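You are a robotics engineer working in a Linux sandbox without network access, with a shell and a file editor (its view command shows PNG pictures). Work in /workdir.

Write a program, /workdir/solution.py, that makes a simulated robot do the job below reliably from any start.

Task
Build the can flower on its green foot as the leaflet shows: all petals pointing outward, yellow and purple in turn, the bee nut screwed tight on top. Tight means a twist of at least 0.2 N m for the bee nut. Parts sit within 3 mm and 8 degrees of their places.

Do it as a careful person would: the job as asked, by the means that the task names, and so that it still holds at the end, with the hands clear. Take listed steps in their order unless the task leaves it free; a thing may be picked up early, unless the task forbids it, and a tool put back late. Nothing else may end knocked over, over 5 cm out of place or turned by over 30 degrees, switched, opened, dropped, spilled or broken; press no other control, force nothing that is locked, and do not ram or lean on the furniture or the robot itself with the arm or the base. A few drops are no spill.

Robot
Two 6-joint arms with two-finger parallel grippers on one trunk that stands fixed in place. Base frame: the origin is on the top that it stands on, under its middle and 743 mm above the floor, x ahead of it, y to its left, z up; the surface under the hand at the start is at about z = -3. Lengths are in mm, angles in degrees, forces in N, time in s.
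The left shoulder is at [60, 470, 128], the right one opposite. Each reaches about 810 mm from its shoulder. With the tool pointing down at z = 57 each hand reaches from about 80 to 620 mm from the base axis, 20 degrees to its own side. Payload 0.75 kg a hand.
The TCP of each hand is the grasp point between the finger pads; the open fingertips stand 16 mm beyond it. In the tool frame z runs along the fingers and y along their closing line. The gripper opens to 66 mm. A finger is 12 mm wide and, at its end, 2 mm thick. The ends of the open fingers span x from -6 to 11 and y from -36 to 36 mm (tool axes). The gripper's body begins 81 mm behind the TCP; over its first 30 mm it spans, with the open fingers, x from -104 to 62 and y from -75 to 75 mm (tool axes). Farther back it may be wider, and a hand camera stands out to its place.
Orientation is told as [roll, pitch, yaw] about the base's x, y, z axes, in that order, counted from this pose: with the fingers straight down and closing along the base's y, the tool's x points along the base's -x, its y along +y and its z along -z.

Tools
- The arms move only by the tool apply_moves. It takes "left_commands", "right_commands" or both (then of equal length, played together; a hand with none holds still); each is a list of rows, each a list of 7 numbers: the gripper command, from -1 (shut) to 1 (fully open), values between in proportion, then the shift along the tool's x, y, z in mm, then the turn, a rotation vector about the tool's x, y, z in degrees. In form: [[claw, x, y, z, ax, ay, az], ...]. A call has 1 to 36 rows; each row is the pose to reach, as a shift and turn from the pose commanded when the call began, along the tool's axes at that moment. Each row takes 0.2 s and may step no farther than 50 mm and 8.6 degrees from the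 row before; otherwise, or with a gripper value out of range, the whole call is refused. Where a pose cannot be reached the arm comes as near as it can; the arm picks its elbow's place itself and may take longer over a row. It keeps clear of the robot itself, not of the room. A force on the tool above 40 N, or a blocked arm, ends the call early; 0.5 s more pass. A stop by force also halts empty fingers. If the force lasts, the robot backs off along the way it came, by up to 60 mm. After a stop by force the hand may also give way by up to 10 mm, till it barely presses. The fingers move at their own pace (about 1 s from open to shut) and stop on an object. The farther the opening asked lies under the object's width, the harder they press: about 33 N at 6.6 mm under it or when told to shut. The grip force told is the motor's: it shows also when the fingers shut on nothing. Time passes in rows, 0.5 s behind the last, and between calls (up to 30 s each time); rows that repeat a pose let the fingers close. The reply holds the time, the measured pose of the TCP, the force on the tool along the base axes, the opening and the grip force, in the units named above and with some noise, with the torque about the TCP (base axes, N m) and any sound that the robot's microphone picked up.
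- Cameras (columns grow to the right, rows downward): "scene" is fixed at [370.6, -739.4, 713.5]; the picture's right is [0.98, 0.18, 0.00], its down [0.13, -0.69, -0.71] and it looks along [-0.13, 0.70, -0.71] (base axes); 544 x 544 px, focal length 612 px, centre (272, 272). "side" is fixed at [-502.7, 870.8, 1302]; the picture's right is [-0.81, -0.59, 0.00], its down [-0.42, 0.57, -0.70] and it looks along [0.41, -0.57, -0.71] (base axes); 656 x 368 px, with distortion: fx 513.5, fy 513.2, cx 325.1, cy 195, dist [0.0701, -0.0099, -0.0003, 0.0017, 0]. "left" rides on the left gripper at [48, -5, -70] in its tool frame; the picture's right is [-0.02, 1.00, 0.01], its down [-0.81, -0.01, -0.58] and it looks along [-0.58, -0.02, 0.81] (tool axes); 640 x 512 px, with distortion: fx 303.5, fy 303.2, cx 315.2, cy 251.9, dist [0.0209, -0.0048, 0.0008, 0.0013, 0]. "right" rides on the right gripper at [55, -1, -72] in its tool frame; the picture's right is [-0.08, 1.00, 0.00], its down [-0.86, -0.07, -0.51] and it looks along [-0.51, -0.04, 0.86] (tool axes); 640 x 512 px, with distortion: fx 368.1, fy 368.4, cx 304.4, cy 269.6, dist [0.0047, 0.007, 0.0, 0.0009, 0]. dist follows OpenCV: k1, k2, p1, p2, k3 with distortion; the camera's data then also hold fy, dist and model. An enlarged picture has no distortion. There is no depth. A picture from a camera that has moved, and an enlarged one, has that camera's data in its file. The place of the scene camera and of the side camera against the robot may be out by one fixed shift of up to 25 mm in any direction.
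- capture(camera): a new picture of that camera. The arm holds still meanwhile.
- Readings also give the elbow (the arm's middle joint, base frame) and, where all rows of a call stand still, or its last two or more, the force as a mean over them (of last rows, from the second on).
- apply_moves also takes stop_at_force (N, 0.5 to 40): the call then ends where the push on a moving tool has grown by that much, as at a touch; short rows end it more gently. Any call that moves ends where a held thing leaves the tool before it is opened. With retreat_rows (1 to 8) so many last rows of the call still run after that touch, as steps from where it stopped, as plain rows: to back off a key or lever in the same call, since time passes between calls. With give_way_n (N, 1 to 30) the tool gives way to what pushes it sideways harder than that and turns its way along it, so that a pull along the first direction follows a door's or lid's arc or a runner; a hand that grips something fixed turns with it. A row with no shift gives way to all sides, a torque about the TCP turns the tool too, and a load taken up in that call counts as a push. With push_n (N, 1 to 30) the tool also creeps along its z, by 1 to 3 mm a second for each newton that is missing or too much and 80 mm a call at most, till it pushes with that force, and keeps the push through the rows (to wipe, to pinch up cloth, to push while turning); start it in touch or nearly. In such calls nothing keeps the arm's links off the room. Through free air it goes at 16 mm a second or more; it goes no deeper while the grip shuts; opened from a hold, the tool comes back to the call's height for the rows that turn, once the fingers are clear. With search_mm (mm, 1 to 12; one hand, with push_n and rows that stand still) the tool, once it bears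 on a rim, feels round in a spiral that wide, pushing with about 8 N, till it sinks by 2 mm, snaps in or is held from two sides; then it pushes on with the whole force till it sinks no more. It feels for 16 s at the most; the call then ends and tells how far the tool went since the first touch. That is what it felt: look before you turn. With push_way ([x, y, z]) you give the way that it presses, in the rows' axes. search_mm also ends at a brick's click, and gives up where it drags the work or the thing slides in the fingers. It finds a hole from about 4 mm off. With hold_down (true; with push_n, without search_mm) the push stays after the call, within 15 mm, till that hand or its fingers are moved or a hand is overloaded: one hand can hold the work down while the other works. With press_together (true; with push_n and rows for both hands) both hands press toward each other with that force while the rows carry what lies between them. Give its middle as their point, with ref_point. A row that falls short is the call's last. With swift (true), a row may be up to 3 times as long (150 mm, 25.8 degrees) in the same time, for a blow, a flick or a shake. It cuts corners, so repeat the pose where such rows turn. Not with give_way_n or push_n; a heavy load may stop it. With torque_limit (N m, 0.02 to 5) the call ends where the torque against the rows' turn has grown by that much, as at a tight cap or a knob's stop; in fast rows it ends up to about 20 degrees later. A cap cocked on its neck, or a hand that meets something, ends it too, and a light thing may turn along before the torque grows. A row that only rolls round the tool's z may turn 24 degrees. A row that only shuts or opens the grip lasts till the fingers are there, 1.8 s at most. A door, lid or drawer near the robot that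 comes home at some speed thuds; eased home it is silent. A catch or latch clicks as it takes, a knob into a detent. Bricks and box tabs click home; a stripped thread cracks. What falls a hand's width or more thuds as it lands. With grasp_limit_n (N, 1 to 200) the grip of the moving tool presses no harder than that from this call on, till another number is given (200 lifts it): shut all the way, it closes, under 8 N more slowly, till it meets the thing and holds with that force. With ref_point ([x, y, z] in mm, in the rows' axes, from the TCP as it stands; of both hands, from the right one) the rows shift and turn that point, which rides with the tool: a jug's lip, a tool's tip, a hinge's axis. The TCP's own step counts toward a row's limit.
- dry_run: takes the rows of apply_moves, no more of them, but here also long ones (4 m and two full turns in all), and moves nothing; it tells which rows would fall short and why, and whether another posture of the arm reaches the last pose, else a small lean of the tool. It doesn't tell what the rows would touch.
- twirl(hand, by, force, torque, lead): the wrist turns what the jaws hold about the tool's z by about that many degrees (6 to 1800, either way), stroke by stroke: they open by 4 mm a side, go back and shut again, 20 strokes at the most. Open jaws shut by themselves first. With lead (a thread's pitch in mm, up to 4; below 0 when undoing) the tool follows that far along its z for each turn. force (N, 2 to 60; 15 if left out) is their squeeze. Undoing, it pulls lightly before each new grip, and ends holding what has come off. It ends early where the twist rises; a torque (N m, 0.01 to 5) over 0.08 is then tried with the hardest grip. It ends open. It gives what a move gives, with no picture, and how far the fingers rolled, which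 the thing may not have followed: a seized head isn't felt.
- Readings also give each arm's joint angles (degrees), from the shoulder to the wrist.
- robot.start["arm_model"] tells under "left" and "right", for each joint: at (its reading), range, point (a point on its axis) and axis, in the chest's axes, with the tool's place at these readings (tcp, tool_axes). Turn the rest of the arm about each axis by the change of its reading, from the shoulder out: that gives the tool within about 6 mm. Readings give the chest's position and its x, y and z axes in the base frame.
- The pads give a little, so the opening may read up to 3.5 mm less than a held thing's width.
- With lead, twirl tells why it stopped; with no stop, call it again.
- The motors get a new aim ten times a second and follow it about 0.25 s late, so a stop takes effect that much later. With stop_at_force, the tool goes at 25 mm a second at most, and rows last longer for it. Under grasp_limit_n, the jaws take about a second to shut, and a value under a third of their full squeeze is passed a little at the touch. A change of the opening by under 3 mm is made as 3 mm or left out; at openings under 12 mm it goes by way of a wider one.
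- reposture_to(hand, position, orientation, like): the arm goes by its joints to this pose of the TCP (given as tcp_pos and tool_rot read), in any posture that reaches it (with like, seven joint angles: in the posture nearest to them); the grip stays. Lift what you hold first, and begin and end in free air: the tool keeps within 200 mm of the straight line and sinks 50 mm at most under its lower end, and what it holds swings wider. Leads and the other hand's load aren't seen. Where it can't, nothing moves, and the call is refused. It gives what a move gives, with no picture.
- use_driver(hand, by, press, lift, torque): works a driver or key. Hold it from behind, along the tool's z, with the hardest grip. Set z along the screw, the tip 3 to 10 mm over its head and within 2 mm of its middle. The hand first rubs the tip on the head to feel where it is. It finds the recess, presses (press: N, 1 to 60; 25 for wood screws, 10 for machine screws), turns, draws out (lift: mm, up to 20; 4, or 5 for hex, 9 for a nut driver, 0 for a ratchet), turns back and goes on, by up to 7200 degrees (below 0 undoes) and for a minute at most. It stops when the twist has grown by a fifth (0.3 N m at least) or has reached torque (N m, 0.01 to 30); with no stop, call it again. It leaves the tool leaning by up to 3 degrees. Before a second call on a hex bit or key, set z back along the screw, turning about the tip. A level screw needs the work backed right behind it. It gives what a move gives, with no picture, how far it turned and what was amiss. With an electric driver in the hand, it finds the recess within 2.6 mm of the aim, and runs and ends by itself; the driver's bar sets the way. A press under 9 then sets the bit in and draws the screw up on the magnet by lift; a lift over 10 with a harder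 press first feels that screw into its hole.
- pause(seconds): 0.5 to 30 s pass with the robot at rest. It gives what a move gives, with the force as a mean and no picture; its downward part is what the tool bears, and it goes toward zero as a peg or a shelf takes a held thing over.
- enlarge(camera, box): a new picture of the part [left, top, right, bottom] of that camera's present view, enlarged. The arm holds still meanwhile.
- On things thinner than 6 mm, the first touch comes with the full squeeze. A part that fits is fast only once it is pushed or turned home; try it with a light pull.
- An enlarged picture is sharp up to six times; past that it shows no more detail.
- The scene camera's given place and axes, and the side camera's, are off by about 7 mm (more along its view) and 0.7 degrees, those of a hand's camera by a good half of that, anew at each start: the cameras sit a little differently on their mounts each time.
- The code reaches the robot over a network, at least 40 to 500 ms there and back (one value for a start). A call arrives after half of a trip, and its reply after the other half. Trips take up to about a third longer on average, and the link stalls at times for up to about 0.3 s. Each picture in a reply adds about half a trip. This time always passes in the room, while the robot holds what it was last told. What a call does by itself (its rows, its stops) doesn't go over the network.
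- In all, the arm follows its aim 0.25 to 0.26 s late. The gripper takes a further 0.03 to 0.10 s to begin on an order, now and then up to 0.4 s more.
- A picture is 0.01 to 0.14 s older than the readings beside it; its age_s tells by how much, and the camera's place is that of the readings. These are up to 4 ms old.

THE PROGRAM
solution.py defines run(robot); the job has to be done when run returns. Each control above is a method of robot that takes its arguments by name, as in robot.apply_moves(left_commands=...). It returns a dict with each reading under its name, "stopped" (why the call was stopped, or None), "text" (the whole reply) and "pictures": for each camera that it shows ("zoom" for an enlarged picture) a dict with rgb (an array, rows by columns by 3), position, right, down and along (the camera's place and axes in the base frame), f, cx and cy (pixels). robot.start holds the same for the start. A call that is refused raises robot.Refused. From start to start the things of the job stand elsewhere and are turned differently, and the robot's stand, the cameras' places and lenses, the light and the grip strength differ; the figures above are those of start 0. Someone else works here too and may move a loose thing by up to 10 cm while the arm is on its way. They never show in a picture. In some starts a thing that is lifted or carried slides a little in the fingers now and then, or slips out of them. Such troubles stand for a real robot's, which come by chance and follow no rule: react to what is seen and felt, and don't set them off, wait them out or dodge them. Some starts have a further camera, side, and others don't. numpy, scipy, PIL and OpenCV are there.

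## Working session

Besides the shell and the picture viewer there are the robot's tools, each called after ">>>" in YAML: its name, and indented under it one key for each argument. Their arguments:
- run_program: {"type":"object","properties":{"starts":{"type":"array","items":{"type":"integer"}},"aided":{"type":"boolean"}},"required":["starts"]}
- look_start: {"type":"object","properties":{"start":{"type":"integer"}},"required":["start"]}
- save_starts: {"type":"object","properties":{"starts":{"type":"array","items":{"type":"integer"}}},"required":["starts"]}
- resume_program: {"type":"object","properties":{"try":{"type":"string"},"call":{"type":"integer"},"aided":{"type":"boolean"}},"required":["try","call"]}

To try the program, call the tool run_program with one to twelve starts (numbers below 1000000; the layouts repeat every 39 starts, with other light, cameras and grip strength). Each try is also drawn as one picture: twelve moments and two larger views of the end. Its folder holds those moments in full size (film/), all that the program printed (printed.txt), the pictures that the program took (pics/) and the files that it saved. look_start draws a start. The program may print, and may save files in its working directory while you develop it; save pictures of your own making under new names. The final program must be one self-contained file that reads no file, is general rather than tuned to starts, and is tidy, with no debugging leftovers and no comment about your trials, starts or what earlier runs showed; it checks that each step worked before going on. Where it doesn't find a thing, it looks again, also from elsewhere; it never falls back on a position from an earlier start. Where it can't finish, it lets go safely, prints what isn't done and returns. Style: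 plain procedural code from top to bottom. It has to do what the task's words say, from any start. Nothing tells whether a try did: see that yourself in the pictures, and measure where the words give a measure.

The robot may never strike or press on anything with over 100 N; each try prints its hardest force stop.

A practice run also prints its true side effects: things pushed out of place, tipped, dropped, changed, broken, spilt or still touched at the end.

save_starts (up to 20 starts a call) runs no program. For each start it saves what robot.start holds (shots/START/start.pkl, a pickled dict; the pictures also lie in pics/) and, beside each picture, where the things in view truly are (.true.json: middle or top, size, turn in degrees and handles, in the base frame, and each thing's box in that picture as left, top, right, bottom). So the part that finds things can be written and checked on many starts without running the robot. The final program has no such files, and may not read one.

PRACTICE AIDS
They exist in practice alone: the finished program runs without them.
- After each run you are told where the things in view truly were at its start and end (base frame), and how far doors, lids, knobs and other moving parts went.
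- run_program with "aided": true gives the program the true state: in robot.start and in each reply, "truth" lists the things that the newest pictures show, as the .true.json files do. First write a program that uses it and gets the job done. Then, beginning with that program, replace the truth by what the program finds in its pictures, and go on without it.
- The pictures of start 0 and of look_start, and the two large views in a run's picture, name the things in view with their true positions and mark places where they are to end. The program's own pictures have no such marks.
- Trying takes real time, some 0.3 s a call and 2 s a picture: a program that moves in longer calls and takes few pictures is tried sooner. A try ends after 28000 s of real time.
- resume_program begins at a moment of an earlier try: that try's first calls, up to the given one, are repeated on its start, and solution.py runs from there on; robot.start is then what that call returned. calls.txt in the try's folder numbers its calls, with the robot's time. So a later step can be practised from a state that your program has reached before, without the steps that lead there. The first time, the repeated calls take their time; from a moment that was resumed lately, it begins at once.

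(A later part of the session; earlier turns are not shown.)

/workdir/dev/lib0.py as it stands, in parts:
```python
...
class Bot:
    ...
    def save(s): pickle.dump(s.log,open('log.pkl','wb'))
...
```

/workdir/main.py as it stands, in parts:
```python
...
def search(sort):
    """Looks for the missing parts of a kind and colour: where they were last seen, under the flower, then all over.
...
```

```bash
cd /workdir && cat src/80_handling.py; sed -n 1,60p src/85_nut.py
```

```text
# ---------------------------------------------------------------- taking parts, and putting them in their places

def lose(part):
    part["state"] = "lost"
    raise Setback(f"the {part['kind']} is not where it was")


def reach_for(hand, goal, depth):
    """Brings the open fingers down round a part, which stands in between them by this depth."""
    above = poised(hand, goal, FINGERTIP, 4.0)
    travel(hand, joints_for(hand, above @ shift(z=-depth - 18)), rest=0)
    for back, across in ((depth, 1.5), (0, 0.8)):
        glide(hand, above @ shift(z=-back), step=6)
        settle(hand, above @ shift(z=-back), FINGERTIP, across)
    aim = 0.0
    for tolerance in (0.9, 1.0, 1.1, 1.2, 1.3, 1.5, 1.8, 2.2):
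        short = dip(hand, shift(z=aim) @ goal, FINGERTIP) + aim
        if norm(miss_of(hand, goal, FINGERTIP)[:2]) > 3 + abs(short):
            break
        if abs(short) < tolerance:
            return
        aim = np.clip(0.7 * aim - 0.4 * short, -2, 2)
    glide(hand, above @ shift(z=-depth - 18), step=6)
    raise Setback("the fingers do not get down round the part")


def take_hold(hand, part, grasp, play=PLAY):
    ARMS[hand]["gap"] = grip_width(part["kind"]) + play
    reach_for(hand, part["pose"] @ grasp, 22 if part["kind"] == "bee" else 9)
    part["grasp"] = inv(part["pose"]) @ tool_pose(hand)
    part["grasp"] = part["grasp"] @ shift(y=moved(inv(part["grasp"]), moved(grasp, FINGERTIP))[1])
    set_gap(hand, 0)


def has_slipped(hand):
    part = ARMS[hand]["load"]
    return not by_blade(part["grasp"]) and finger_gap(hand) < max(3.0, grip_width(part["kind"]) - 7)


def pick(hand, part, grasp):
    """Takes a loose part, if the grasp still suits it after a last look, lifts it, and sees how it is held."""
    kind, planned, cost = part["kind"], dict(part), start_costs(part, grasp[None], 0)[HANDS.index(hand), 0]
    ARMS[hand]["gap"] = max(LOOKING_GAP, grip_width(kind) + 2 * PLAY)
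    if not go_and_look(hand, part["pose"] @ grasp, part):
        lose(part)
    if not same_part(part, planned, 8) or start_costs(part, grasp[None], 0)[HANDS.index(hand), 0] > cost + 3:
        return
    take_hold(hand, part, grasp)
    part["state"], ARMS[hand]["load"] = "held", part
    part.pop("seat", None)
    glide(hand, shift(z=20) @ tool_pose(hand), step=6)
    if has_slipped(hand) or not look_in_hand(hand):
        raise Setback(f"the {kind} is not held well")


def draw_back(hand, part, distance=25):
    """Opens the fingers a little and draws them back from a part."""
    tool, ARMS[hand]["load"] = tool_pose(hand), None
    set_gap(hand, grip_width(part["kind"]) + PLAY)
    attempt(glide, hand, tool @ shift(z=-distance), step=7, rest=0, free=False)


def let_go(hand, part, state):
    """Leaves a part where it is. Tells the tool's pose at that."""
    tool = tool_pose(hand)
    part.update(state=state, pose=tool @ inv(part.pop("grasp")))
    draw_back(hand, part)
    return tool


def hand_over(hand, petal, place):
    """Holds a petal up by its blade or its tab, and lets the other hand take it by its knob."""
    kind, taker = petal["kind"], place["taker"]
    travel(hand, joints_for(hand, place["pose"] @ petal["grasp"]))
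    if not look_in_hand(hand):
        raise Setback(f"the {kind} is not seen in the hand")
    holder, grasp, ARMS[taker]["gap"] = hand, petal["grasp"], LOOKING_GAP
    petal.update(state="loose", pose=tool_pose(hand) @ inv(grasp))
    try:
        for _ in range(2):
            move = plan(petal, [dict(goal, hands=[taker]) for goal in slot_goals(petal)], regrasp=False)
            if not move or not go_and_look(taker, petal["pose"] @ move["grasp"], petal):
                raise Setback(f"the {kind} cannot be handed over there")
        take_hold(taker, petal, move["grasp"], 2 * PLAY)
        if abs(finger_gap(taker) - grip_width(kind)) > 3.5:
            raise Setback(f"the other hand has missed the {kind}")
        holder, grasp = taker, petal["grasp"]
    finally:
        petal.update(state="held", grasp=grasp)
        ARMS[holder]["load"] = petal
        draw_back(other(holder), petal, 45)
    petal["setbacks"] = 0
    look_in_hand(taker)


def put_down(hand, part, place):
    """Sets a part on the table for a new grasp."""
    goal = shift(z=place["rises"][0]) @ place["pose"] @ part["grasp"]
    travel(hand, joints_for(hand, shift(z=19) @ goal))
    look_in_hand(hand)
    goal = shift(z=place["rises"][0]) @ place["pose"] @ part["grasp"]
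    above = poised(hand, goal, FINGERTIP, 8.0)
    glide(hand, above, step=6)
    settle(hand, above, FINGERTIP, 3.0)
    for rise in (2.5, 0.0, -1.5):
        short = dip(hand, shift(z=rise) @ goal, FINGERTIP, free=False)
        if short > 3 or short + rise < 1:
            break
    let_go(hand, part, "loose")
    part["pose"] = shift(z=-lowest_point(part)) @ part["pose"]


def set_aside(hand, tree):
    """Lays what the hand holds on a free spot, if need be just as it hangs in the fingers."""
    part = ARMS[hand]["load"]
    places = table_places(part, tree)
    for spot, yaw in itertools.product(free_spots(part, tree), range(0, 360, 60)):
        pose = turn("z", yaw) @ turn("y", 180) @ inv(part["grasp"])
        lowest = min(moved(pose, SHAPES[part["kind"]]["hull"])[:, 2].min(), -FINGERTIP[2] - 2)
        places.append(dict(pose=shift(*spot, WORLD["table"] - lowest) @ pose, rises=(1.0, 20.0), cost=20.0))
    move = plan(part, places, regrasp=False)
    if not move:
        raise Setback(f"there is no place for the {part['kind']}")
    put_down(hand, part, move["place"])


def follow_anchor(part):
    """Lets the rest of the flower follow the pose of its foot or of one of its discs."""
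    rings = [foot()] + stacked()
    heights = [0.0] + [seat_height(ring["level"]) + ring["rise"] for ring in rings[1:]]
    base = part["pose"][:3, 3] - UP * heights[[ring is part for ring in rings].index(True)]
    for ring, height in zip(rings, heights):
        ring["pose"] = frame(ring["pose"][:3, :3], base + UP * height)
    for petal in parts_that_are("built"):
        if "petal" in petal["kind"]:
            petal["pose"] = slot_pose(disc_for(petal), petal["slot"])


def find_flower(hand):
    """Looks for the flower round the place where it stood."""
    part = anchor()
    kind, known = part["kind"], part["pose"]
    rest = shift(z=-WORLD["table"]) @ known
    for joints in overviews(hand, known[:3, 3]):
        travel(hand, joints)
        wide = take_picture(hand)
        for patch in patches(~grown(~grown(colour_mask(wide, part["colour"]), 6), 6), 1000)[:3]:
            place = on_level(wide, outline_of(patch), rest[2, 3] + 10).mean(0)
            guess = likely_poses(wide, kind, patch, place, turned_rests(kind, [rest]), 1)[0]
            part["pose"] = guess = twisted_like(kind, guess, known)
            follow_anchor(part)
            found = look_at(hand, part)
            part["pose"] = part["pose"] if found else known
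            follow_anchor(part)
            if found:
                return True
    return False


def look_at_flower(hand, near, part, points=None):
    """Measures by its foot or a disc where the flower stands now, and how that disc is turned."""
    before = part["pose"]
    if not go_and_look(hand, near, part, points):
        raise Setback("the flower has been moved" if find_flower(hand) else "the flower is not seen")
    follow_anchor(part)
    if norm(six_of(inv(before) @ part["pose"]) * [1, 1, 1, 0, 0, 0.6]) > 8:
        raise Setback("the flower has been moved")


def look_at_rod(hand, near):
    """Measures where the flower stands now, and then from close by where the tip of its rod is."""
    look_at_flower(hand, near, anchor())
    tip = dict(kind="tip", pose=shift(*rod_top()))
    travel(hand, close_views(hand, near, foot(), circle(4, 0, 12) + rod_top())[0])
    picture = zoom_on(hand, part_cloud(tip), 6.0)
    sighting = fit_pose(picture, "tip", tip["pose"], screens_in(picture, rod_top(), foot()), 3.0, (2.0, 0.1))
    if sighting["score"] > 0.6:
        top = on_level(picture, pixels(picture, sighting["local"][:3, 3]), rod_top()[2] - WORLD["table"])[0]
        ray = top - camera_of(picture)[:3, 3]
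        doubt = np.eye(2) + 5 * np.outer(ray[:2], ray[:2]) / ray[2] ** 2
        foot()["pose"] = shift(*np.linalg.solve(doubt, (top - rod_top())[:2])) @ foot()["pose"]
        follow_anchor(foot())


def approach(hand, part, pose):
    """Carries a part to just over a pose, and sees there how it is held."""
    before = part["grasp"]
    for rise, aside in ((0, 0), (20, 20), (20, -20), (30, 0), (60, 0)):
        view = shift(z=16 + rise) @ pose @ before @ shift(y=aside)
        if not rise or joint_room(joints_for(hand, view)) > 0 and clearances(hand, [view], obstacles())[0] > 3:
            travel(hand, joints_for(hand, view), rest=1)
            if look_in_hand(hand):
                break
    else:
        raise Setback(f"the {part['kind']} is not seen in the hand")
    if norm(six_of(inv(before) @ part["grasp"]) * [1, 1, 1, 0.4, 0.4, 0.4]) > 4:
        raise Setback(f"the {part['kind']} has slid in the fingers")


def hover(hand, part, pose, lead):
    """Poises the held part's leading point over where a pose puts it. After some misses it tries a little aside."""
    tries = len(part["failed"])
    pose = shift(*circle(1.0 * (tries > 2 and tries % 2), 0, 1, 60 * tries)[0]) @ pose
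    point = moved(inv(part["grasp"]), lead)
    above = poised(hand, pose @ part["grasp"], point, 7.0)
    glide(hand, above, step=2.5)
    settle(hand, above, point, 0.5)
    return pose @ part["grasp"], point


def enter(hand, part, pose, lead):
    """Lowers the held part's leading point into the mouth where a pose puts it."""
    mouth, point = hover(hand, part, pose, lead)
    if all(dip(hand, shift(z=-depth) @ mouth, point, free=False) > depth - 3 for depth in (4.5, 6.0)):
        glide(hand, shift(z=14) @ mouth, step=5)
        raise Setback(f"the {part['kind']} did not go in")


def thread(hand, part, place):
    """Slides a part down the rod, as far as the hand can follow it."""
    over_rod = shift(z=place["rises"][-1] - 10) @ place["pose"] @ part["grasp"]
    look_at_rod(hand, over_rod)
    seat = frame(place["pose"][:3, :3], foot()["pose"][:3, 3] + UP * seat_height(place["level"]))
    mouth = frame(seat[:3, :3], rod_top())
    approach(hand, part, mouth)
    enter(hand, part, mouth, np.zeros(3))
    tree, gap, rise = obstacles(), finger_gap(hand) + PLAY, 0.0
    while rise < place["rises"][0] and ease(hand, [shift(z=rise) @ seat @ part["grasp"]], gap, tree)[0] < 0.5:
        rise += 2
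    glide(hand, shift(z=rise) @ seat @ part["grasp"], step=7, free=False)
    part["level"] = place["level"]
    near, part["pose"] = let_go(hand, part, "built"), seat
    confirm(hand, part, near)


def plant(hand, petal, place):
    """Pushes a petal's tab into a slot of its disc."""
    disc = disc_for(petal)
    rim = moved(disc["pose"], circle(SLOT_RADIUS[disc["kind"]] + 6, PLATE_HEIGHT + 1, 18))
    look_at_flower(hand, place["pose"] @ petal["grasp"], disc, np.vstack([rim, moved(place["pose"], circle(6, 1, 10))]))
    tab = SHAPES[petal["kind"]]["hull"][:, 2].min()
    approach(hand, petal, shift(z=-tab) @ aligned(slot_pose(disc, place["slot"]), UP + disc["pose"][:3, 2]))
    look_past_fingers(hand, disc)
    seat = aligned(slot_pose(disc, place["slot"]), UP + disc["pose"][:3, 2])
    enter(hand, petal, shift(z=-tab) @ seat, UP * tab)
    glide(hand, shift(z=-0.7) @ seat @ petal["grasp"], step=3, free=False)
    look_in_hand(hand)
    goal, point = seat @ petal["grasp"], moved(inv(petal["grasp"]), UP * tab)
    for least in (1.0, 2.5):
        if least < miss_of(hand, goal, point)[2] < 6:
            dip(hand, shift(z=-1.5) @ goal, point, free=False)
    miss = miss_of(hand, goal, point)
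    if norm(miss[:2]) > 5 or miss[2] > 3.5:
        glide(hand, shift(z=18) @ tool_pose(hand), step=5)
        raise Setback(f"the {petal['kind']} has missed its slot")
    true_up(hand, disc)
    petal["slot"] = place["slot"]
    near = let_go(hand, petal, "built")
    follow_anchor(disc)
    confirm(hand, petal, near)


def true_up(hand, disc):
    """Turns a disc that has crept round the rod back, by the petal that the hand holds in it."""
    swing, hold = wrap(disc_yaw(disc["kind"]) - bearing(disc["pose"][:3, 0]), 60), inv(disc["pose"]) @ tool_pose(hand)
    count = round(abs(swing) / 8)
    for _ in range(count):
        turned = disc["pose"] @ turn("z", swing / count)
        if roomy(hand, [turned @ hold, turned @ hold @ shift(z=-25)], finger_gap(hand), obstacles()).all():
            glide(hand, turned @ hold, step=1, free=False)
            disc["pose"] = turned


def confirm(hand, part, near):
    """Looks whether a part sits in its place on the flower. If not, it is booked as loose or as lost."""
    seat, ARMS[hand]["gap"] = part["pose"], LOOKING_GAP
    allowed = [4, 2, 7] if "petal" in part["kind"] else [8, 80, 15]
    for joints in close_views(hand, near, part):
        travel(hand, joints)
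        if look_at(hand, part):
            error = six_of(inv(seat) @ part["pose"])
            if np.less([norm(error[:2]), abs(error[2]), norm(error[3:5])], allowed).all():
                part["checked"] = len(parts_that_are("built"))
                return
    part.update(state="lost" if part["pose"] is seat else "loose", seat=seat)
    look_at_flower(hand, over_flower(hand), anchor())
    raise Setback(f"the {part['kind']} is not seen in its place")


def nearer_hand():
    return min(HANDS, key=lambda hand: norm(rod_top() - ARMS[hand]["shoulder"]))


def over_flower(hand):
    """A tool pose from which the camera looks down on the flower."""
    return shift(*rod_top()) @ turn("z", bearing(rod_top() - ARMS[hand]["shoulder"])) @ turn("y", 160) @ turn("z", 150)


def inspect(petals):
    """Looks whether these petals, all of one disc, still sit in their slots."""
    hand = nearer_hand()
    ARMS[hand]["gap"] = FULL_GAP
    look_at_flower(hand, over_flower(hand), anchor(), np.vstack([part_cloud(petal)[::20] for petal in petals]))
    for petal in petals:
        confirm(hand, petal, over_flower(hand))


# ---------------------------------------------------------------- the bee nut

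NUT_HEIGHT, NUT_GAP, BEE_WIDTH, PITCH = 12.0, 36.0, 20.5, 1.0
FIRST_PRESS, FULL_PRESS = 12.0, 24.0
# Twists in N m as the wrist reads them. That counts its friction too, so it has to show twice what is asked.
SEATED, TIGHT = 0.12, 0.40


def upright_grasp(height):
    return shift(z=height * WORLD["scale"]) @ grasp_of(0, *LEANS[0])


def stroke_for(hand, grasp, top):
    """The longest run of yaws, clockwise, through which the hand can turn the nut on a rod with this top."""
    yaws, tree, free = np.arange(0, -720, -10), obstacles(), True
    for rise in (14, -9):
        tools = np.array([shift(*top + UP * rise) @ turn("z", yaw) @ grasp for yaw in yaws])
        free &= roomy(hand, tools, NUT_GAP, tree)
    free[1:] &= np.abs(np.diff(joints_for(hand, tools), axis=0)).max(1) < 30
    return max((run[1:] for run in np.split(yaws, np.flatnonzero(~free))), key=len)


def turning_hands(top, least, height=GRIPS["bee"][1]):
    """The hands that can turn the nut by at least so many tens of degrees in one stroke."""
    return [hand for hand in HANDS if len(stroke_for(hand, upright_grasp(height), top)) >= least]


def nut_can_be_turned(top):
    return bool(turning_hands(top, 19, height=30))


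def foot_move():
    """A short, free slide of the foot to where the nut can be turned, if there is one."""
    others = cKDTree(np.vstack([WORLD["fixed"], *map(part_cloud, parts_that_are("loose"))])[:, :2], balanced_tree=False)
    pose, toward = foot()["pose"], bearing(ARMS[nearer_hand()]["shoulder"] - rod_top())
    least = min(others.query(pose[:2, 3])[0] - 2, 62)
    for distance, aside in itertools.product(range(20, 141, 15), (0, -25, 25, -50, 50)):
        way = circle(distance, 0, 1, toward + aside)[0]
        if others.query(between(pose[:3, 3], pose[:3, 3] + way, 5)[:, :2])[0].min() > least \
                and nut_can_be_turned(rod_top() + way - 10 * unit(way)):
            return plan(dict(foot()), [dict(pose=shift(*way) @ pose, rises=(0.0,), cost=0.0)], regrasp=False)
    return None


def slide_foot(hand, grasp, place):
    """Draws the foot, which is too heavy to lift, over the table by its rod."""
    ARMS[hand]["gap"] = LOOKING_GAP
    look_at_flower(hand, foot()["pose"] @ grasp, foot())
    take_hold(hand, foot(), grasp)
    goal = shift(*(place["pose"] - foot()["pose"])[:2, 3]) @ tool_pose(hand)
    try:
        glide(hand, goal, step=3, free=False)
        glide(hand, shift(*-np.clip(miss_of(hand, goal, FINGERTIP)[:2], -25, 25)) @ goal, step=3, free=False)
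    finally:
        let_go(hand, foot(), "built")
    foot()["pose"] = levelled("foot", foot()["pose"])
    look_at_flower(hand, foot()["pose"] @ grasp, foot())


def screw(hand, start, angles, force, point=FINGERTIP):
```

```bash
cd /workdir && cat src/30_space.py src/55_map.py
```

```text
# ---------------------------------------------------------------- free space

FINGERTIP = np.array([3.6, 0.0, 16.5])
PARKED = np.array([-8.0, -28.0, 104.0, 0.0, 95.0, 0.0])


def finger_section(back):
    """Half the width, the inner face's setback and the thickness of a finger, this far behind its tip."""
    return min(5.1 + 0.35 * back, 29), 0.07 * back, min(2 + 0.42 * back, 24)


def hand_balls(hand, gap):
    """Balls (x, y, z, radius) that fill the hand, in its tool frame."""
    balls = []
    for back, side in itertools.product((1.2, 4, 7.5, 12.5, 19.5, 28.5, 40, 56, 76), (-1, 1)):
        half, setback, thickness = finger_section(back)
        for x in np.linspace(-1, 1, 3) * (half - thickness / 2):
            balls.append([FINGERTIP[0] + x, side * (gap / 2 + setback + thickness / 2), FINGERTIP[2] - back,
                          thickness / 2 + 0.03 * back])
    balls += [[x, y, -93, 21] for x in (-16, 12) for y in np.linspace(-62, 62, 6)]
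    balls += [[*ARMS[hand]["mount"][:3, 3] - [0, 0, 9], 19], [35, 0, -102, 22], [-90, 0, -117, 44], [-52, 0, -120, 30]]
    return np.array(balls + [[-8, 0, z, 42] for z in (-128, -165, -200)])


def load_balls(kind, grasp):
    """Balls on a part that is held with this grasp, in the tool frame."""
    skin = SHAPES[kind]["skin"][:, :3]
    _, sparse = np.unique(np.round(skin / 9), axis=0, return_index=True)
    return np.c_[moved(inv(grasp), skin[sparse]), np.full(len(sparse), 5.0)]


def arm_balls(hand, poses, gap, extra=None):
    """The middles (pose, ball, 3) and the radii of the balls that fill the hand and the forearm."""
    balls = hand_balls(hand, gap) if extra is None else np.vstack([hand_balls(hand, gap), extra])
    middles = np.einsum("kij,nj->kni", poses[:, :3, :3], balls[:, :3]) + poses[:, None, :3, 3]
    joints = inverse(hand, poses) * ARMS[hand]["signs"]
    elbow = Rotation.from_euler("ZY", joints[:, :2], degrees=True).apply(UPPER_ARM) + ARMS[hand]["shoulder"]
    wrist = poses[:, :3, 3] - HAND_LENGTH * poses[:, :3, 2]
    forearm = wrist[:, None] + np.linspace(0.2, 1, 5)[:, None] * (elbow - wrist)[:, None]
    return np.hstack([middles, forearm]), np.r_[balls[:, 3], np.full(5, 42.0)]


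def robot_cloud():
    """Points on the robot's post, and as near to the bases of its arms as it lets a hand come."""
    rings = [circle(55 if z < 95 else 28, z, 32) for z in range(5, 600, 12)]
    for hand in HANDS:
        under = ARMS[hand]["shoulder"] * [1, 1, 0]
        rings += [circle(80 if z < 60 else 100 if z < 130 else 62, z, 44) + under for z in range(5, 175, 12)]
    return np.vstack(rings)


def arm_cloud(hand):
    """Points on a hand and its forearm, as they stand."""
    middles, radii = arm_balls(hand, tool_pose(hand)[None], finger_gap(hand))
    globe = np.vstack([circle(np.sqrt(1 - z * z), z, 10) for z in np.linspace(-0.9, 0.9, 6)])
    return (middles[0, :, None] + radii[:, None, None] * globe).reshape(-1, 3)


def offering_hands():
    """The hand, if any, that holds a part up for the other one to take."""
    return [hand for hand in HANDS if ARMS[hand]["load"] and ARMS[hand]["load"]["state"] == "loose"]


def part_cloud(part):
    return moved(part["pose"], SHAPES[part["kind"]]["skin"][:, :3])


def parts_that_are(*states, kind=None):
    return [part for part in WORLD["parts"] if part["state"] in states and kind in (None, part["kind"])]


def obstacles(left_out=None, added=()):
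    """A search tree of points on all that stands on the table, with a part left out or more points added."""
    clouds = [part_cloud(part) for part in parts_that_are("loose", "built") if part is not left_out]
    return cKDTree(np.vstack([WORLD["fixed"], *clouds, *map(arm_cloud, offering_hands()), *added]), balanced_tree=False)


def ball_room(middles, radii, tree, far):
    """How far each ball is from the table and the obstacles, counted no farther than far."""
    room = np.minimum(middles[..., 2] - WORLD["table"] - radii, far)
    for group in (radii < 8, (radii >= 8) & (radii < 25), radii >= 25):
        distances = tree.query(middles[:, group], distance_upper_bound=radii[group].max() + far)[0]
        room[:, group] = np.minimum(room[:, group], distances - radii[group])
    return room


def clearances(hand, poses, tree):
    """For each tool pose, the least distance from the arm and its load to the table and the obstacles."""
    load = ARMS[hand]["load"]
    extra = load_balls(load["kind"], load["grasp"]) if load else None
    return ball_room(*arm_balls(hand, np.asarray(poses), coming_gap(hand), extra), tree, 24.0).min(1)


def ease(hand, poses, gap, tree):
    """For each tool pose, the room that the arm has, as a share of what it needs for close work."""
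    middles, radii = arm_balls(hand, np.asarray(poses), gap)
    return (ball_room(middles, radii, tree, 12.0) / np.minimum(1.2 + 0.35 * radii, 6)).min(1)


def roomy(hand, poses, gap, tree):
    """Which tool poses are in reach and leave room for all of the arm but its fingers."""
    middles, radii = arm_balls(hand, np.asarray(poses), gap)
    return (joint_room(joints_for(hand, poses)) > 3) & (ball_room(middles, radii, tree, 12.0)[:, radii > 15].min(1) > 4)


def route_room(hand, stops, tree):
    """How much more room a route has than it needs; it needs less near its ends."""
    path = [stops[0]]
    for a, b in zip(stops, stops[1:]):
        path += list(np.linspace(a, b, 2 + int(np.abs((b - a) * [1, 1, 1, 0.5, 0.5, 0.3]).max() / 1.8))[1:])
    poses = np.array([pose_at(hand, joints) for joints in path])
    room = clearances(hand, poses, tree)
    needs = [min(room[end], 8) - 3 + 0.15 * norm(poses[:, :3, 3] - poses[end, :3, 3], axis=1) for end in (0, -1)]
    return (room - np.minimum(np.minimum(*needs), 18)).min()


def raised(joints, rise, fold=0):
    return np.clip(joints + [0, -rise - fold, fold, 0, 0, 0], LOWEST, HIGHEST) if rise or fold else joints


def bent_route(hand, route, tree):
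    """Shifts the stops of a route by trial till it has room."""
    dice, route, room = np.random.default_rng(0), np.array(route), route_room(hand, route, tree)
    for _ in range(300):
        shifts = dice.normal(size=route.shape) * [1, 0.7, 1, 2, 2, 4] * dice.choice([0, 3, 12], (len(route), 1))
        trial = np.vstack([route[0], np.clip(route + shifts, LOWEST, HIGHEST)[1:-1], route[-1]])
        room, route = max((room, route), (route_room(hand, trial, tree), trial), key=lambda pair: pair[0])
        if room >= -1:
            break
    if room < -8:
        raise Setback("there is no free way")
    return route


def travel(hand, goal, rest=2):
    """Swings the arm to these joint readings, over or round what is in the way. A load is carried low."""
    if goal is not PARKED and not offering_hands() and np.abs(read_joints(other(hand)) - PARKED)[:3].max() > 8:
        travel(other(hand), PARKED, rest=0)
    start, tree = read_joints(hand), obstacles(added=[arm_cloud(other(hand))])
    if goal is not PARKED and (joint_room(goal) < -3 or clearances(hand, [pose_at(hand, goal)], tree)[0] < -5):
        raise Setback("the arm has no room there")
    routes = [[start, goal]] + [[start, raised((start + goal) / 2, rise), goal] for rise in (4, 9, 15)]
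    backed = [[joints_for(hand, pose_at(hand, end) @ shift(z=-back)) for end in (start, goal)] for back in (35, 80)]
    routes += [[start, first, raised((first + last) / 2, rise), last, goal] for first, last in backed for rise in (0, 9)
               if joint_room(np.array([first, last])).min() > 0 and np.abs([first - start, last - goal]).max() < 40]
    rises = sorted(itertools.product((0, 6, 13, 22), (0, 6, 13, 22), (0, 25)), key=sum)[1:]
    routes += [[start, raised(start, up, fold), raised(goal, down, fold), goal] for up, down, fold in rises]
    routes += [[start, raised(start, up), raised(start, 24, 25), raised(goal, 24, 25), raised(goal, down), goal]
               for up, down in itertools.product((8, 20), repeat=2)]
    if ARMS[hand]["load"]:
        routes.sort(key=lambda route: max(pose_at(hand, joints)[2, 3] for joints in route))
    route = next((route for route in routes if route_room(hand, route, tree) >= 0), None)
    if route is None:
        route = bent_route(hand, max(routes[4:], key=lambda route: route_room(hand, route, tree)), tree)
    path = [joints for a, b in zip(route, route[1:]) if a is not b for joints in swing_path(hand, a, b)]
    follow(hand, path, rest, swift=True)


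# ---------------------------------------------------------------- a map of what else stands on the table

CELL = 5.0
GRID = np.stack(np.meshgrid(np.arange(-30, 760, CELL), np.arange(-640, 820, CELL), indexing="ij"), -1)
LEVELS = (0, 7, 13, 20, 28, 38, 50, 65)
RACK_HEIGHT, CLUTTER_HEIGHT, BOARD_HEIGHT, BOARD_SLOPE = 13, 80.0, 285.0, 1.9


def rack_mask(picture):
    """The pixels of the low wooden racks."""
    mask = np.zeros(picture["rgb"].shape[:2], np.uint8)
    for patch in patches(colour_mask(picture, "wood"), 400):
        outline = outline_of(patch)
        width, length = sorted(cv2.minAreaRect(np.float32(on_level(picture, outline, RACK_HEIGHT)[:, :2]))[1])
        if width < 45 and length > 2.2 * width + 10:
            cv2.fillConvexPoly(mask, outline.astype(np.int32), 1)
    return grown(mask, 6)


def on_grid(picture, mask, level):
    """Which cells of the map, at this height, a mask of the picture covers."""
    points = np.dstack([GRID, np.full(GRID.shape[:2], WORLD["table"] + level)])
    spots = pixels(picture, moved(inv(camera_of(picture)), points))
    cells = inside(picture, spots)
    cells[cells] = values_at(mask, spots[cells])
    return cells


def map_table(pictures):
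    """Maps how high things may stand: no higher than where a wide picture looks through to the table."""
    heights = np.full(GRID.shape[:2], CLUTTER_HEIGHT)
    views, hidden = np.zeros((2, *heights.shape))
    for picture in pictures:
        bare, racks = grown(table_mask(picture), 2), rack_mask(picture)
        parts, fingers = grown(parts_mask(picture, WORLD["parts"]), 9), grown(finger_mask(picture), 8)
        views += on_grid(picture, ~parts & ~fingers, 0)
        hidden += on_grid(picture, ~parts & ~fingers & ~bare, 0)
        for level in LEVELS:
            clear = on_grid(picture, (bare | parts | racks & (level >= RACK_HEIGHT)) & ~fingers, level)
            heights[clear & (heights > level)] = level
    solid = grown(~grown(hidden <= 0.7 * views, 1), 1)
    heights[solid] = np.maximum(heights[solid], RACK_HEIGHT)
    off_plate = np.min([norm(GRID, axis=2) - 50] + [np.abs(GRID - ARMS[hand]["shoulder"][:2]).max(2) - 105
                                                    for hand in HANDS], axis=0)
    heights[(off_plate < 0) | (off_plate < 28) & (heights > RACK_HEIGHT)] = RACK_HEIGHT
    # The leaflets lean back along the far side of the table, where they hide wide patches from most views.
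    boards = grown(~grown(~grown(hidden > 0.45 * views, 2), 9), 7) & (GRID[..., 0] > 430)
    boards &= (views - hidden < 2) | (cv2.erode(np.uint8(boards), np.ones((1, 15))) > 0)
    for board in patches(boards, 1):
        if GRID[board][:, 0].max() > 660:
            front = cv2.erode(np.where(board, GRID[..., 0], 1e3).min(0, keepdims=True), np.ones((1, 11)))
            heights[board] = np.minimum(BOARD_SLOPE * (GRID[..., 0] - front) + 20, BOARD_HEIGHT)[board]
    WORLD.update(heights=heights, fixed=np.vstack([robot_cloud(), height_cloud(heights)]))


def height_cloud(heights):
    """Points on the tops and the walls of what is mapped."""
    rims = cv2.erode(heights, np.ones((3, 3)))
    clouds = [np.c_[GRID[heights > 0], heights[heights > 0]]]
    for level in np.arange(5, BOARD_HEIGHT, 7):
        walls = (rims < level) & (level < heights)
        clouds.append(np.c_[GRID[walls], np.full(walls.sum(), level)])
    return np.vstack(clouds) + UP * WORLD["table"]
```

```bash
cd /workdir && cat dev/use.sh dev/full.py; cat dev/hooks.py | head -90; grep -n "def rests_of\|\"foot\"" src/20_shapes.py; sed -n 825,845p main.py; tail -5 runs/054_start1003/calls.txt | cut -c1-200
```

```text
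#!/bin/bash
cd /workdir && dev/build.sh && cat main.py dev/hooks.py dev/$1.py > solution.py && python3 -m py_compile solution.py
PATIENCE=40
_bf0=build_flower
def build_flower():
    dbg(WORLD['calibration'],wanted(),[ARMS[h]['finger_score'] for h in HANDS],round(time.time()-T0),round(time.process_time())); _bf0()
def run(robot):
    try: _run(robot)
    except Exception as e: print(repr(e)[:100]); DBG.write(traceback.format_exc())
    finally: finish()

# ======== development hooks
import pickle, time, os, sys
np.set_printoptions(precision=2, suppress=True, linewidth=200)
LOG = []; COUNT = dict(calls=0, pics=0); T0 = time.time(); DBG = open('dbg.txt', 'w', buffering=1)
def dbg(*a): print('[%d %.0fs p%d]' % (COUNT['calls'], LINK['last']['t'], COUNT['pics'] - 1), *a, file=DBG)
_call = call
def _strip(r):
    d = {a: b for a, b in r.items() if a != 'pictures'}
    if r.get('pictures'): d['pictures'] = {c: {a: b for a, b in p.items() if a != 'rgb'} for c, p in r['pictures'].items()}
    return d
def call(name, **k):
    if not LOG: LOG.append(('start', None, _strip(LINK['robot'].start), {}))
    COUNT['calls'] += 1; r = _call(name, **k); d = _strip(r)
    if r.get('pictures'):
        COUNT['pics'] += 1; d['npic'] = COUNT['pics']; d['q'] = {h: read_joints(h) for h in HANDS}
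    if 'truth' in r: LINK['truth'] = r['truth']
    if r.get('stopped'): dbg('STOPPED', name, r['stopped'])
    for line in r.get('text', '').split('\n'):
        if 'sound' in line or 'heard' in line: dbg('SOUND', line)
    LOG.append((name, k, d, {h: ARMS[h]['command'] for h in HANDS}))
    return r
def note(*a): NOTES.append((COUNT['pics'] - 1, pickle.dumps(a)))
NOTES = []
def save_log(): pickle.dump(LOG, open('log.pkl', 'wb')); pickle.dump(NOTES, open('notes.pkl', 'wb'))
def snap(light=False):
    W = dict(WORLD)
    if light: W.update(fixed=None, parts=[dict(p, sightings=[{'hand': s['hand']} for s in p['sightings']]) for p in W['parts']], sightings=[{k: s[k] for k in ('hand', 'joints')} for s in W['sightings']], clutter=None)
    return W, ARMS
def checkpoint(): pickle.dump(snap(), open('state_%d.pkl' % COUNT['calls'], 'wb'))
_parts_in = parts_in
def parts_in(picture, outline, thorough=False):
    t = time.process_time(); r = _parts_in(picture, outline, thorough); note('parts_in', outline, thorough, r, snap(True))
    if WORLD['surveyed'] and r: dbg('    parts_in', outline.mean(0).round(), round(spread(outline)), [(s['kind'], s['colour'], '%.2f' % s['score']) for s in r], round(time.process_time() - t, 1))
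    return r
def desc(m):
    if not m: return 'NONE'
    g=m['grasp']; return '%.1f %s az %.0f lean %.0f steps %d'%(m['cost'],m['hand'][0],wrap(bearing(g[:3,1])-90),np.degrees(np.arctan2(g[2,0],-g[2,2])),m['steps'])
def _wrap(name, after):
    f = globals()[name]
    def g(*a, **k):
        ctx = after(*a, **k); next(ctx)
        try: r = f(*a, **k)
        except Setback as e:
            try: ctx.send(e)
            except StopIteration: pass
            raise
        try: ctx.send(r)
        except StopIteration: pass
        return r
    globals()[name] = g
FITS = []
def _bf(*a, **k):
    r = yield
    FITS.append(r)
_wrap('best_fit', _bf)
def _fits(): return [('%.2f/%.2f' % (s['score'], s['shown']) if s else None) for s in FITS]
def _idx(part): return [p is part for p in WORLD['parts']].index(True)
def _la(hand, part, *a, **k):
    FITS.clear(); b = part['pose']; before = pickle.dumps(snap(True)); r = yield
    dbg('  look_at', part['kind'], r, _fits(), (part['pose'] - b)[:3, 3].round(1), six_of(inv(b) @ part['pose'])[3:].round(1)); note('look_at', hand, _idx(part), list(FITS), pickle.loads(before))
_wrap('look_at', _la)
def _lh(hand, *a, **k):
    FITS.clear(); part = ARMS[hand]['load']; b = inv(part['grasp']); before = pickle.dumps(snap(True)); r = yield
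    n = inv(part['grasp']); dbg('  in_hand', r, _fits(), 'gap', finger_gap(hand), (n - b)[:3, 3].round(1), rot_vector(n[:3, :3] @ b[:3, :3].T).round(1)); note('in_hand', hand, _idx(part), list(FITS), pickle.loads(before))
_wrap('look_in_hand', _lh)
def _co(part, move):
    if part['state'] == 'loose': checkpoint(); save_log()
    dbg('MOVE', part['kind'], part['colour'], part['state'], part['pose'][:3, 3].round(), 'tilt %.0f' % angle_between(part['pose'][:3, 2], UP), desc(move), move['place'].get('slot', move['place']['pose'][:3, 3].round() if 'taker' in move['place'] else '')); r = yield
    pass
_wrap('carry_out', _co)
def _di(hand, goal, point, free=True):
    m = miss_of(hand, goal, point); r = yield
    dbg('    dip', '' if free else 'push', round(m[2], 1), miss_of(hand, goal, point).round(1))
_wrap('dip', _di)
def _se(hand, goal, point, across, *a, **k):
    c = COUNT['calls']; m = miss_of(hand, goal, point); r = yield
    dbg('    settle', r or across, COUNT['calls'] - c, m.round(1), miss_of(hand, goal, point).round(1) if COUNT['calls'] > c else '')
_wrap('settle', _se)
def _gl(hand, goal, step=12.0, rest=1, free=True, **k):
    r = yield
    if not free and rest: dbg('    push', miss_of(hand, goal, FINGERTIP).round(1), LINK['last'][hand + '_ft_force'])
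_wrap('glide', _gl)
def restore(robot, f):
    W, A = pickle.load(open('/workdir/runs/' + f, 'rb')); LINK.update(robot=robot, last=robot.start); WORLD.update(W); ARMS.update(A); build_shapes(W['scale'])
def _ts():
    r = yield
    if isinstance(r, Setback): dbg('STEP-SETBACK', r)
_wrap('take_step', _ts)
for _n in ('search', 'set_aside', 'note_slip', 'find_flower'):
7:KIT = {("foot", "green"): 1, ("bead", "green"): 2, ("leaves", "green"): 1, ("large disc", "wood"): 1,
101:        "foot": [turned_piece([(49, 0), (49.75, 0.55), (49.75, 10.8), (49.15, 11.9), (11, 18.4), (0, 18.4)]),
    warm = colour_mask(picture, "wood") | colour_mask(picture, "orange") | colour_mask(picture, "brass")
    masks = [colour_mask(picture, colour) for colour in ("purple", "teal", "green", "yellow")]
    masks = [~grown(~grown(mask, 2), 2) for mask in masks + [warm]]
    if WORLD["surveyed"]:
        known = grown(parts_mask(picture, parts_that_are("loose", "built")), 4)
        table, masks = table | grown(known, 4), [mask & ~known for mask in masks]
    pale = grown(~grown(table | fingers | (tones(picture)[1] > 0.3), 6), 6)
    spots = []
    for mask in [~table, pale] + masks:
        for patch in patches(mask, 25):
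            away, outline = cv2.distanceTransform(np.uint8(~patch), cv2.DIST_L2, 3), outline_of(patch)
            bare = max(table[(away > 4) & (away < reach)].sum() / (away < reach)[away > 4].sum() for reach in (10, 28))
            if bare > 0.22 and not fingers[patch].any() and inside(picture, outline).all():
                points = on_level(picture, outline, 8)
                if 3.5 < spread(points) < 80:
                    spots.append(points)
    return sorted(spots, key=spread, reverse=True)


def spread(points):
    return norm(points - points.mean(0), axis=1).max()
1552 2788.6 s enlarge
1553 2816.1 s apply_moves
1554 2816.6 s enlarge
1555 2830.4 s apply_moves
1556 2832.0 s apply_moves
```

```bash
cd /workdir && python3 - <<'E'
from PIL import Image
import glob,re
ims=[]
for s in (1003,1006):
    fs=sorted(glob.glob(f'runs/054_start{s}/pics/*.png'),key=lambda f:int(re.search(r'/(\d+)_[a-z]+\.png',f).group(1)))
    print(s,len(fs),fs[-12:])
    ims+= [Image.open(f).convert('RGB').resize((400,320)) for f in fs[-6:]]
M=Image.new('RGB',(1600,960))
for i,im in enumerate(ims): M.paste(im,((i%4)*400,(i//4)*320))
M.save('view/a.png')
E
```

```text
1003 859 ['runs/054_start1003/pics/1619_zoom.png', 'runs/054_start1003/pics/1620_zoom.png', 'runs/054_start1003/pics/1621_zoom.png', 'runs/054_start1003/pics/1622_zoom.png', 'runs/054_start1003/pics/1623_zoom.png', 'runs/054_start1003/pics/1624_zoom.png', 'runs/054_start1003/pics/1625_zoom.png', 'runs/054_start1003/pics/1626_zoom.png', 'runs/054_start1003/pics/1627_zoom.png', 'runs/054_start1003/pics/1628_zoom.png', 'runs/054_start1003/pics/1629_zoom.png', 'runs/054_start1003/pics/1631_zoom.png']
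1006 875 ['runs/054_start1006/pics/1565_zoom.png', 'runs/054_start1006/pics/1566_zoom.png', 'runs/054_start1006/pics/1567_zoom.png', 'runs/054_start1006/pics/1568_zoom.png', 'runs/054_start1006/pics/1569_zoom.png', 'runs/054_start1006/pics/1572_zoom.png', 'runs/054_start1006/pics/1574_zoom.png', 'runs/054_start1006/pics/1576_zoom.png', 'runs/054_start1006/pics/1585_zoom.png', 'runs/054_start1006/pics/1587_zoom.png', 'runs/054_start1006/pics/1589_zoom.png', 'runs/054_start1006/pics/1596_zoom.png']
```

View /workdir/view/a.png

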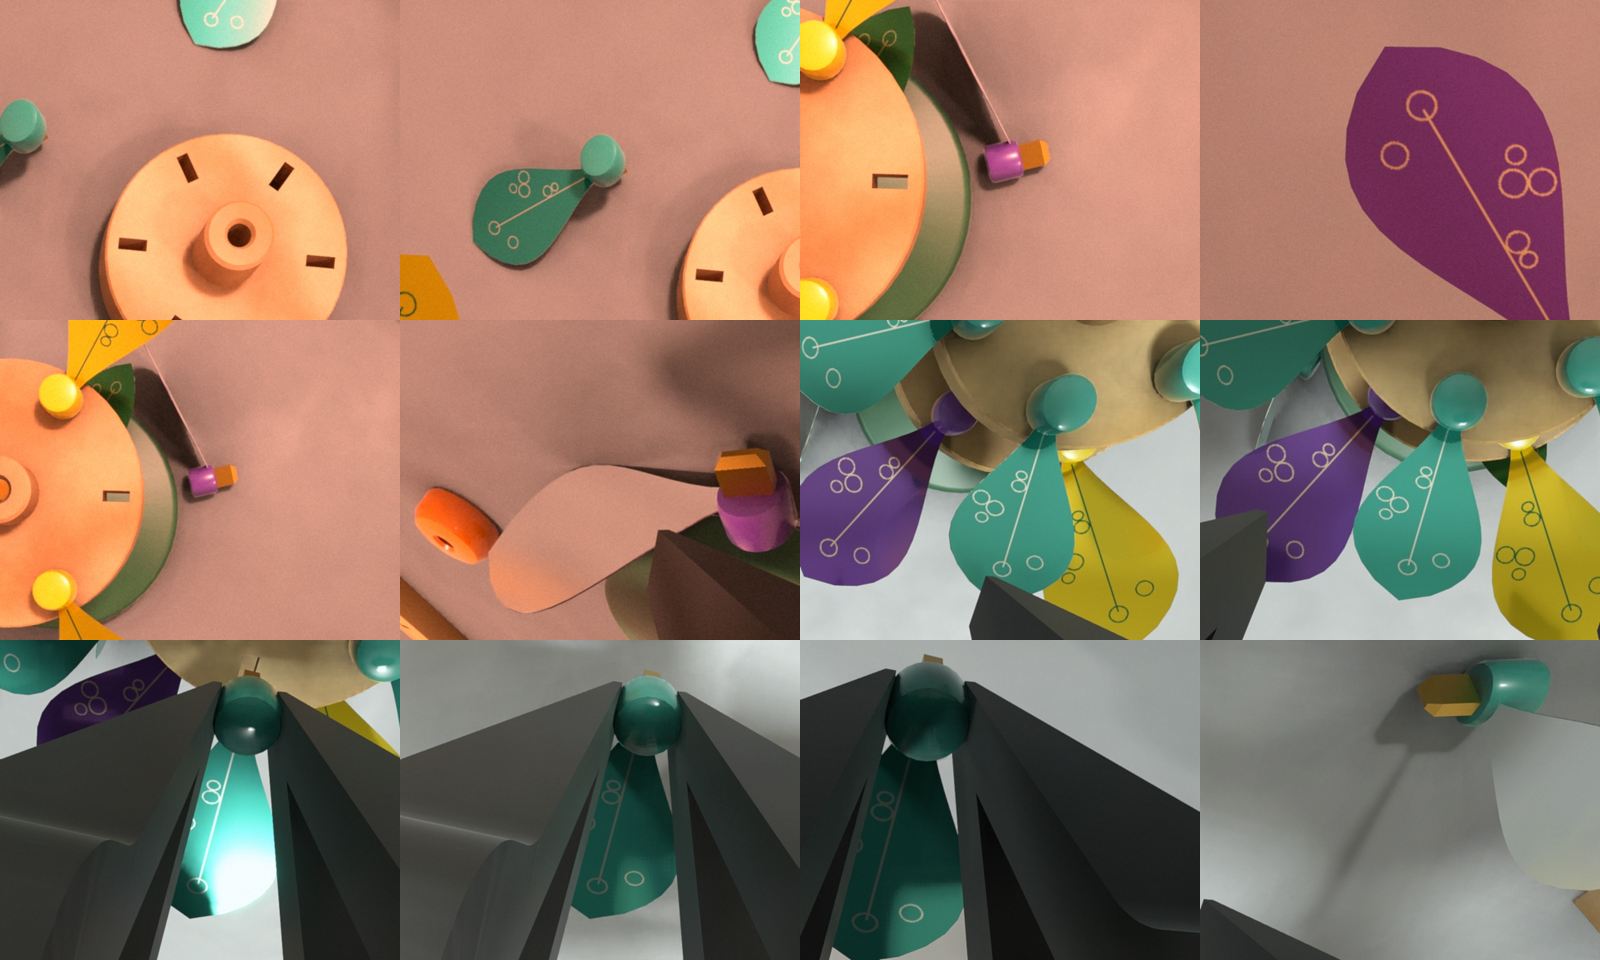

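```bash
cd /workdir && for s in 1003 1006; do echo == $s; awk 'NR>1{d=$2-p; if(d>14) print prev, "->", $0; } {p=$2; prev=$0}' runs/054_start$s/calls.txt | awk '{printf "%s@%s ", $1,$2} END{print ""}'; done; head -3 runs/054_start1003/calls.txt; head -12 runs/054_start1006/printed.txt; grep -l Warning runs/05[0-4]*/printed.txt
```

```text
== 1003
1463@2544.5 1467@2574.2 1495@2641.6 1524@2716.2 1552@2788.6 
== 1006
853@1271.1 865@1333.3 881@1390.2 888@1411.5 907@1463.6 919@1523.0 934@1583.8 951@1623.5 973@1712.3 983@1734.3 1008@1801.7 1027@1836.7 1044@1881.8 1064@1979.4 1080@2018.6 1094@2077.5 1110@2134.1 1119@2155.9 1127@2173.3 1148@2263.2 1167@2298.2 1185@2344.9 1209@2458.2 1225@2497.0 1248@2608.3 1276@2703.6 1293@2765.6 1295@2786.2 1311@2858.1 1318@2903.5 1336@2943.1 1363@3058.8 1379@3096.7 1403@3205.8 1451@3363.5 1467@3401.7 1489@3502.5 
1 3.6 s apply_moves
2 7.3 s apply_moves
3 11.9 s apply_moves
Setback: the bead did not go in.
Setback: the bead did not go in.
Setback: the small petal did not go in.
Setback: the small petal is not where it was.
Setback: there is no way to get a small petal to its place.
Setback: the small petal is not where it was.
Setback: there is no way to get a small petal to its place.
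Setback: there is no way to get a small petal to its place.
Setback: there is no way to get a small petal to its place.
Setback: there is no way to get a small petal to its place.
Setback: the small petal is not where it was.
Setback: there is no way to get a small petal to its place.
runs/054_start1003/printed.txt
```

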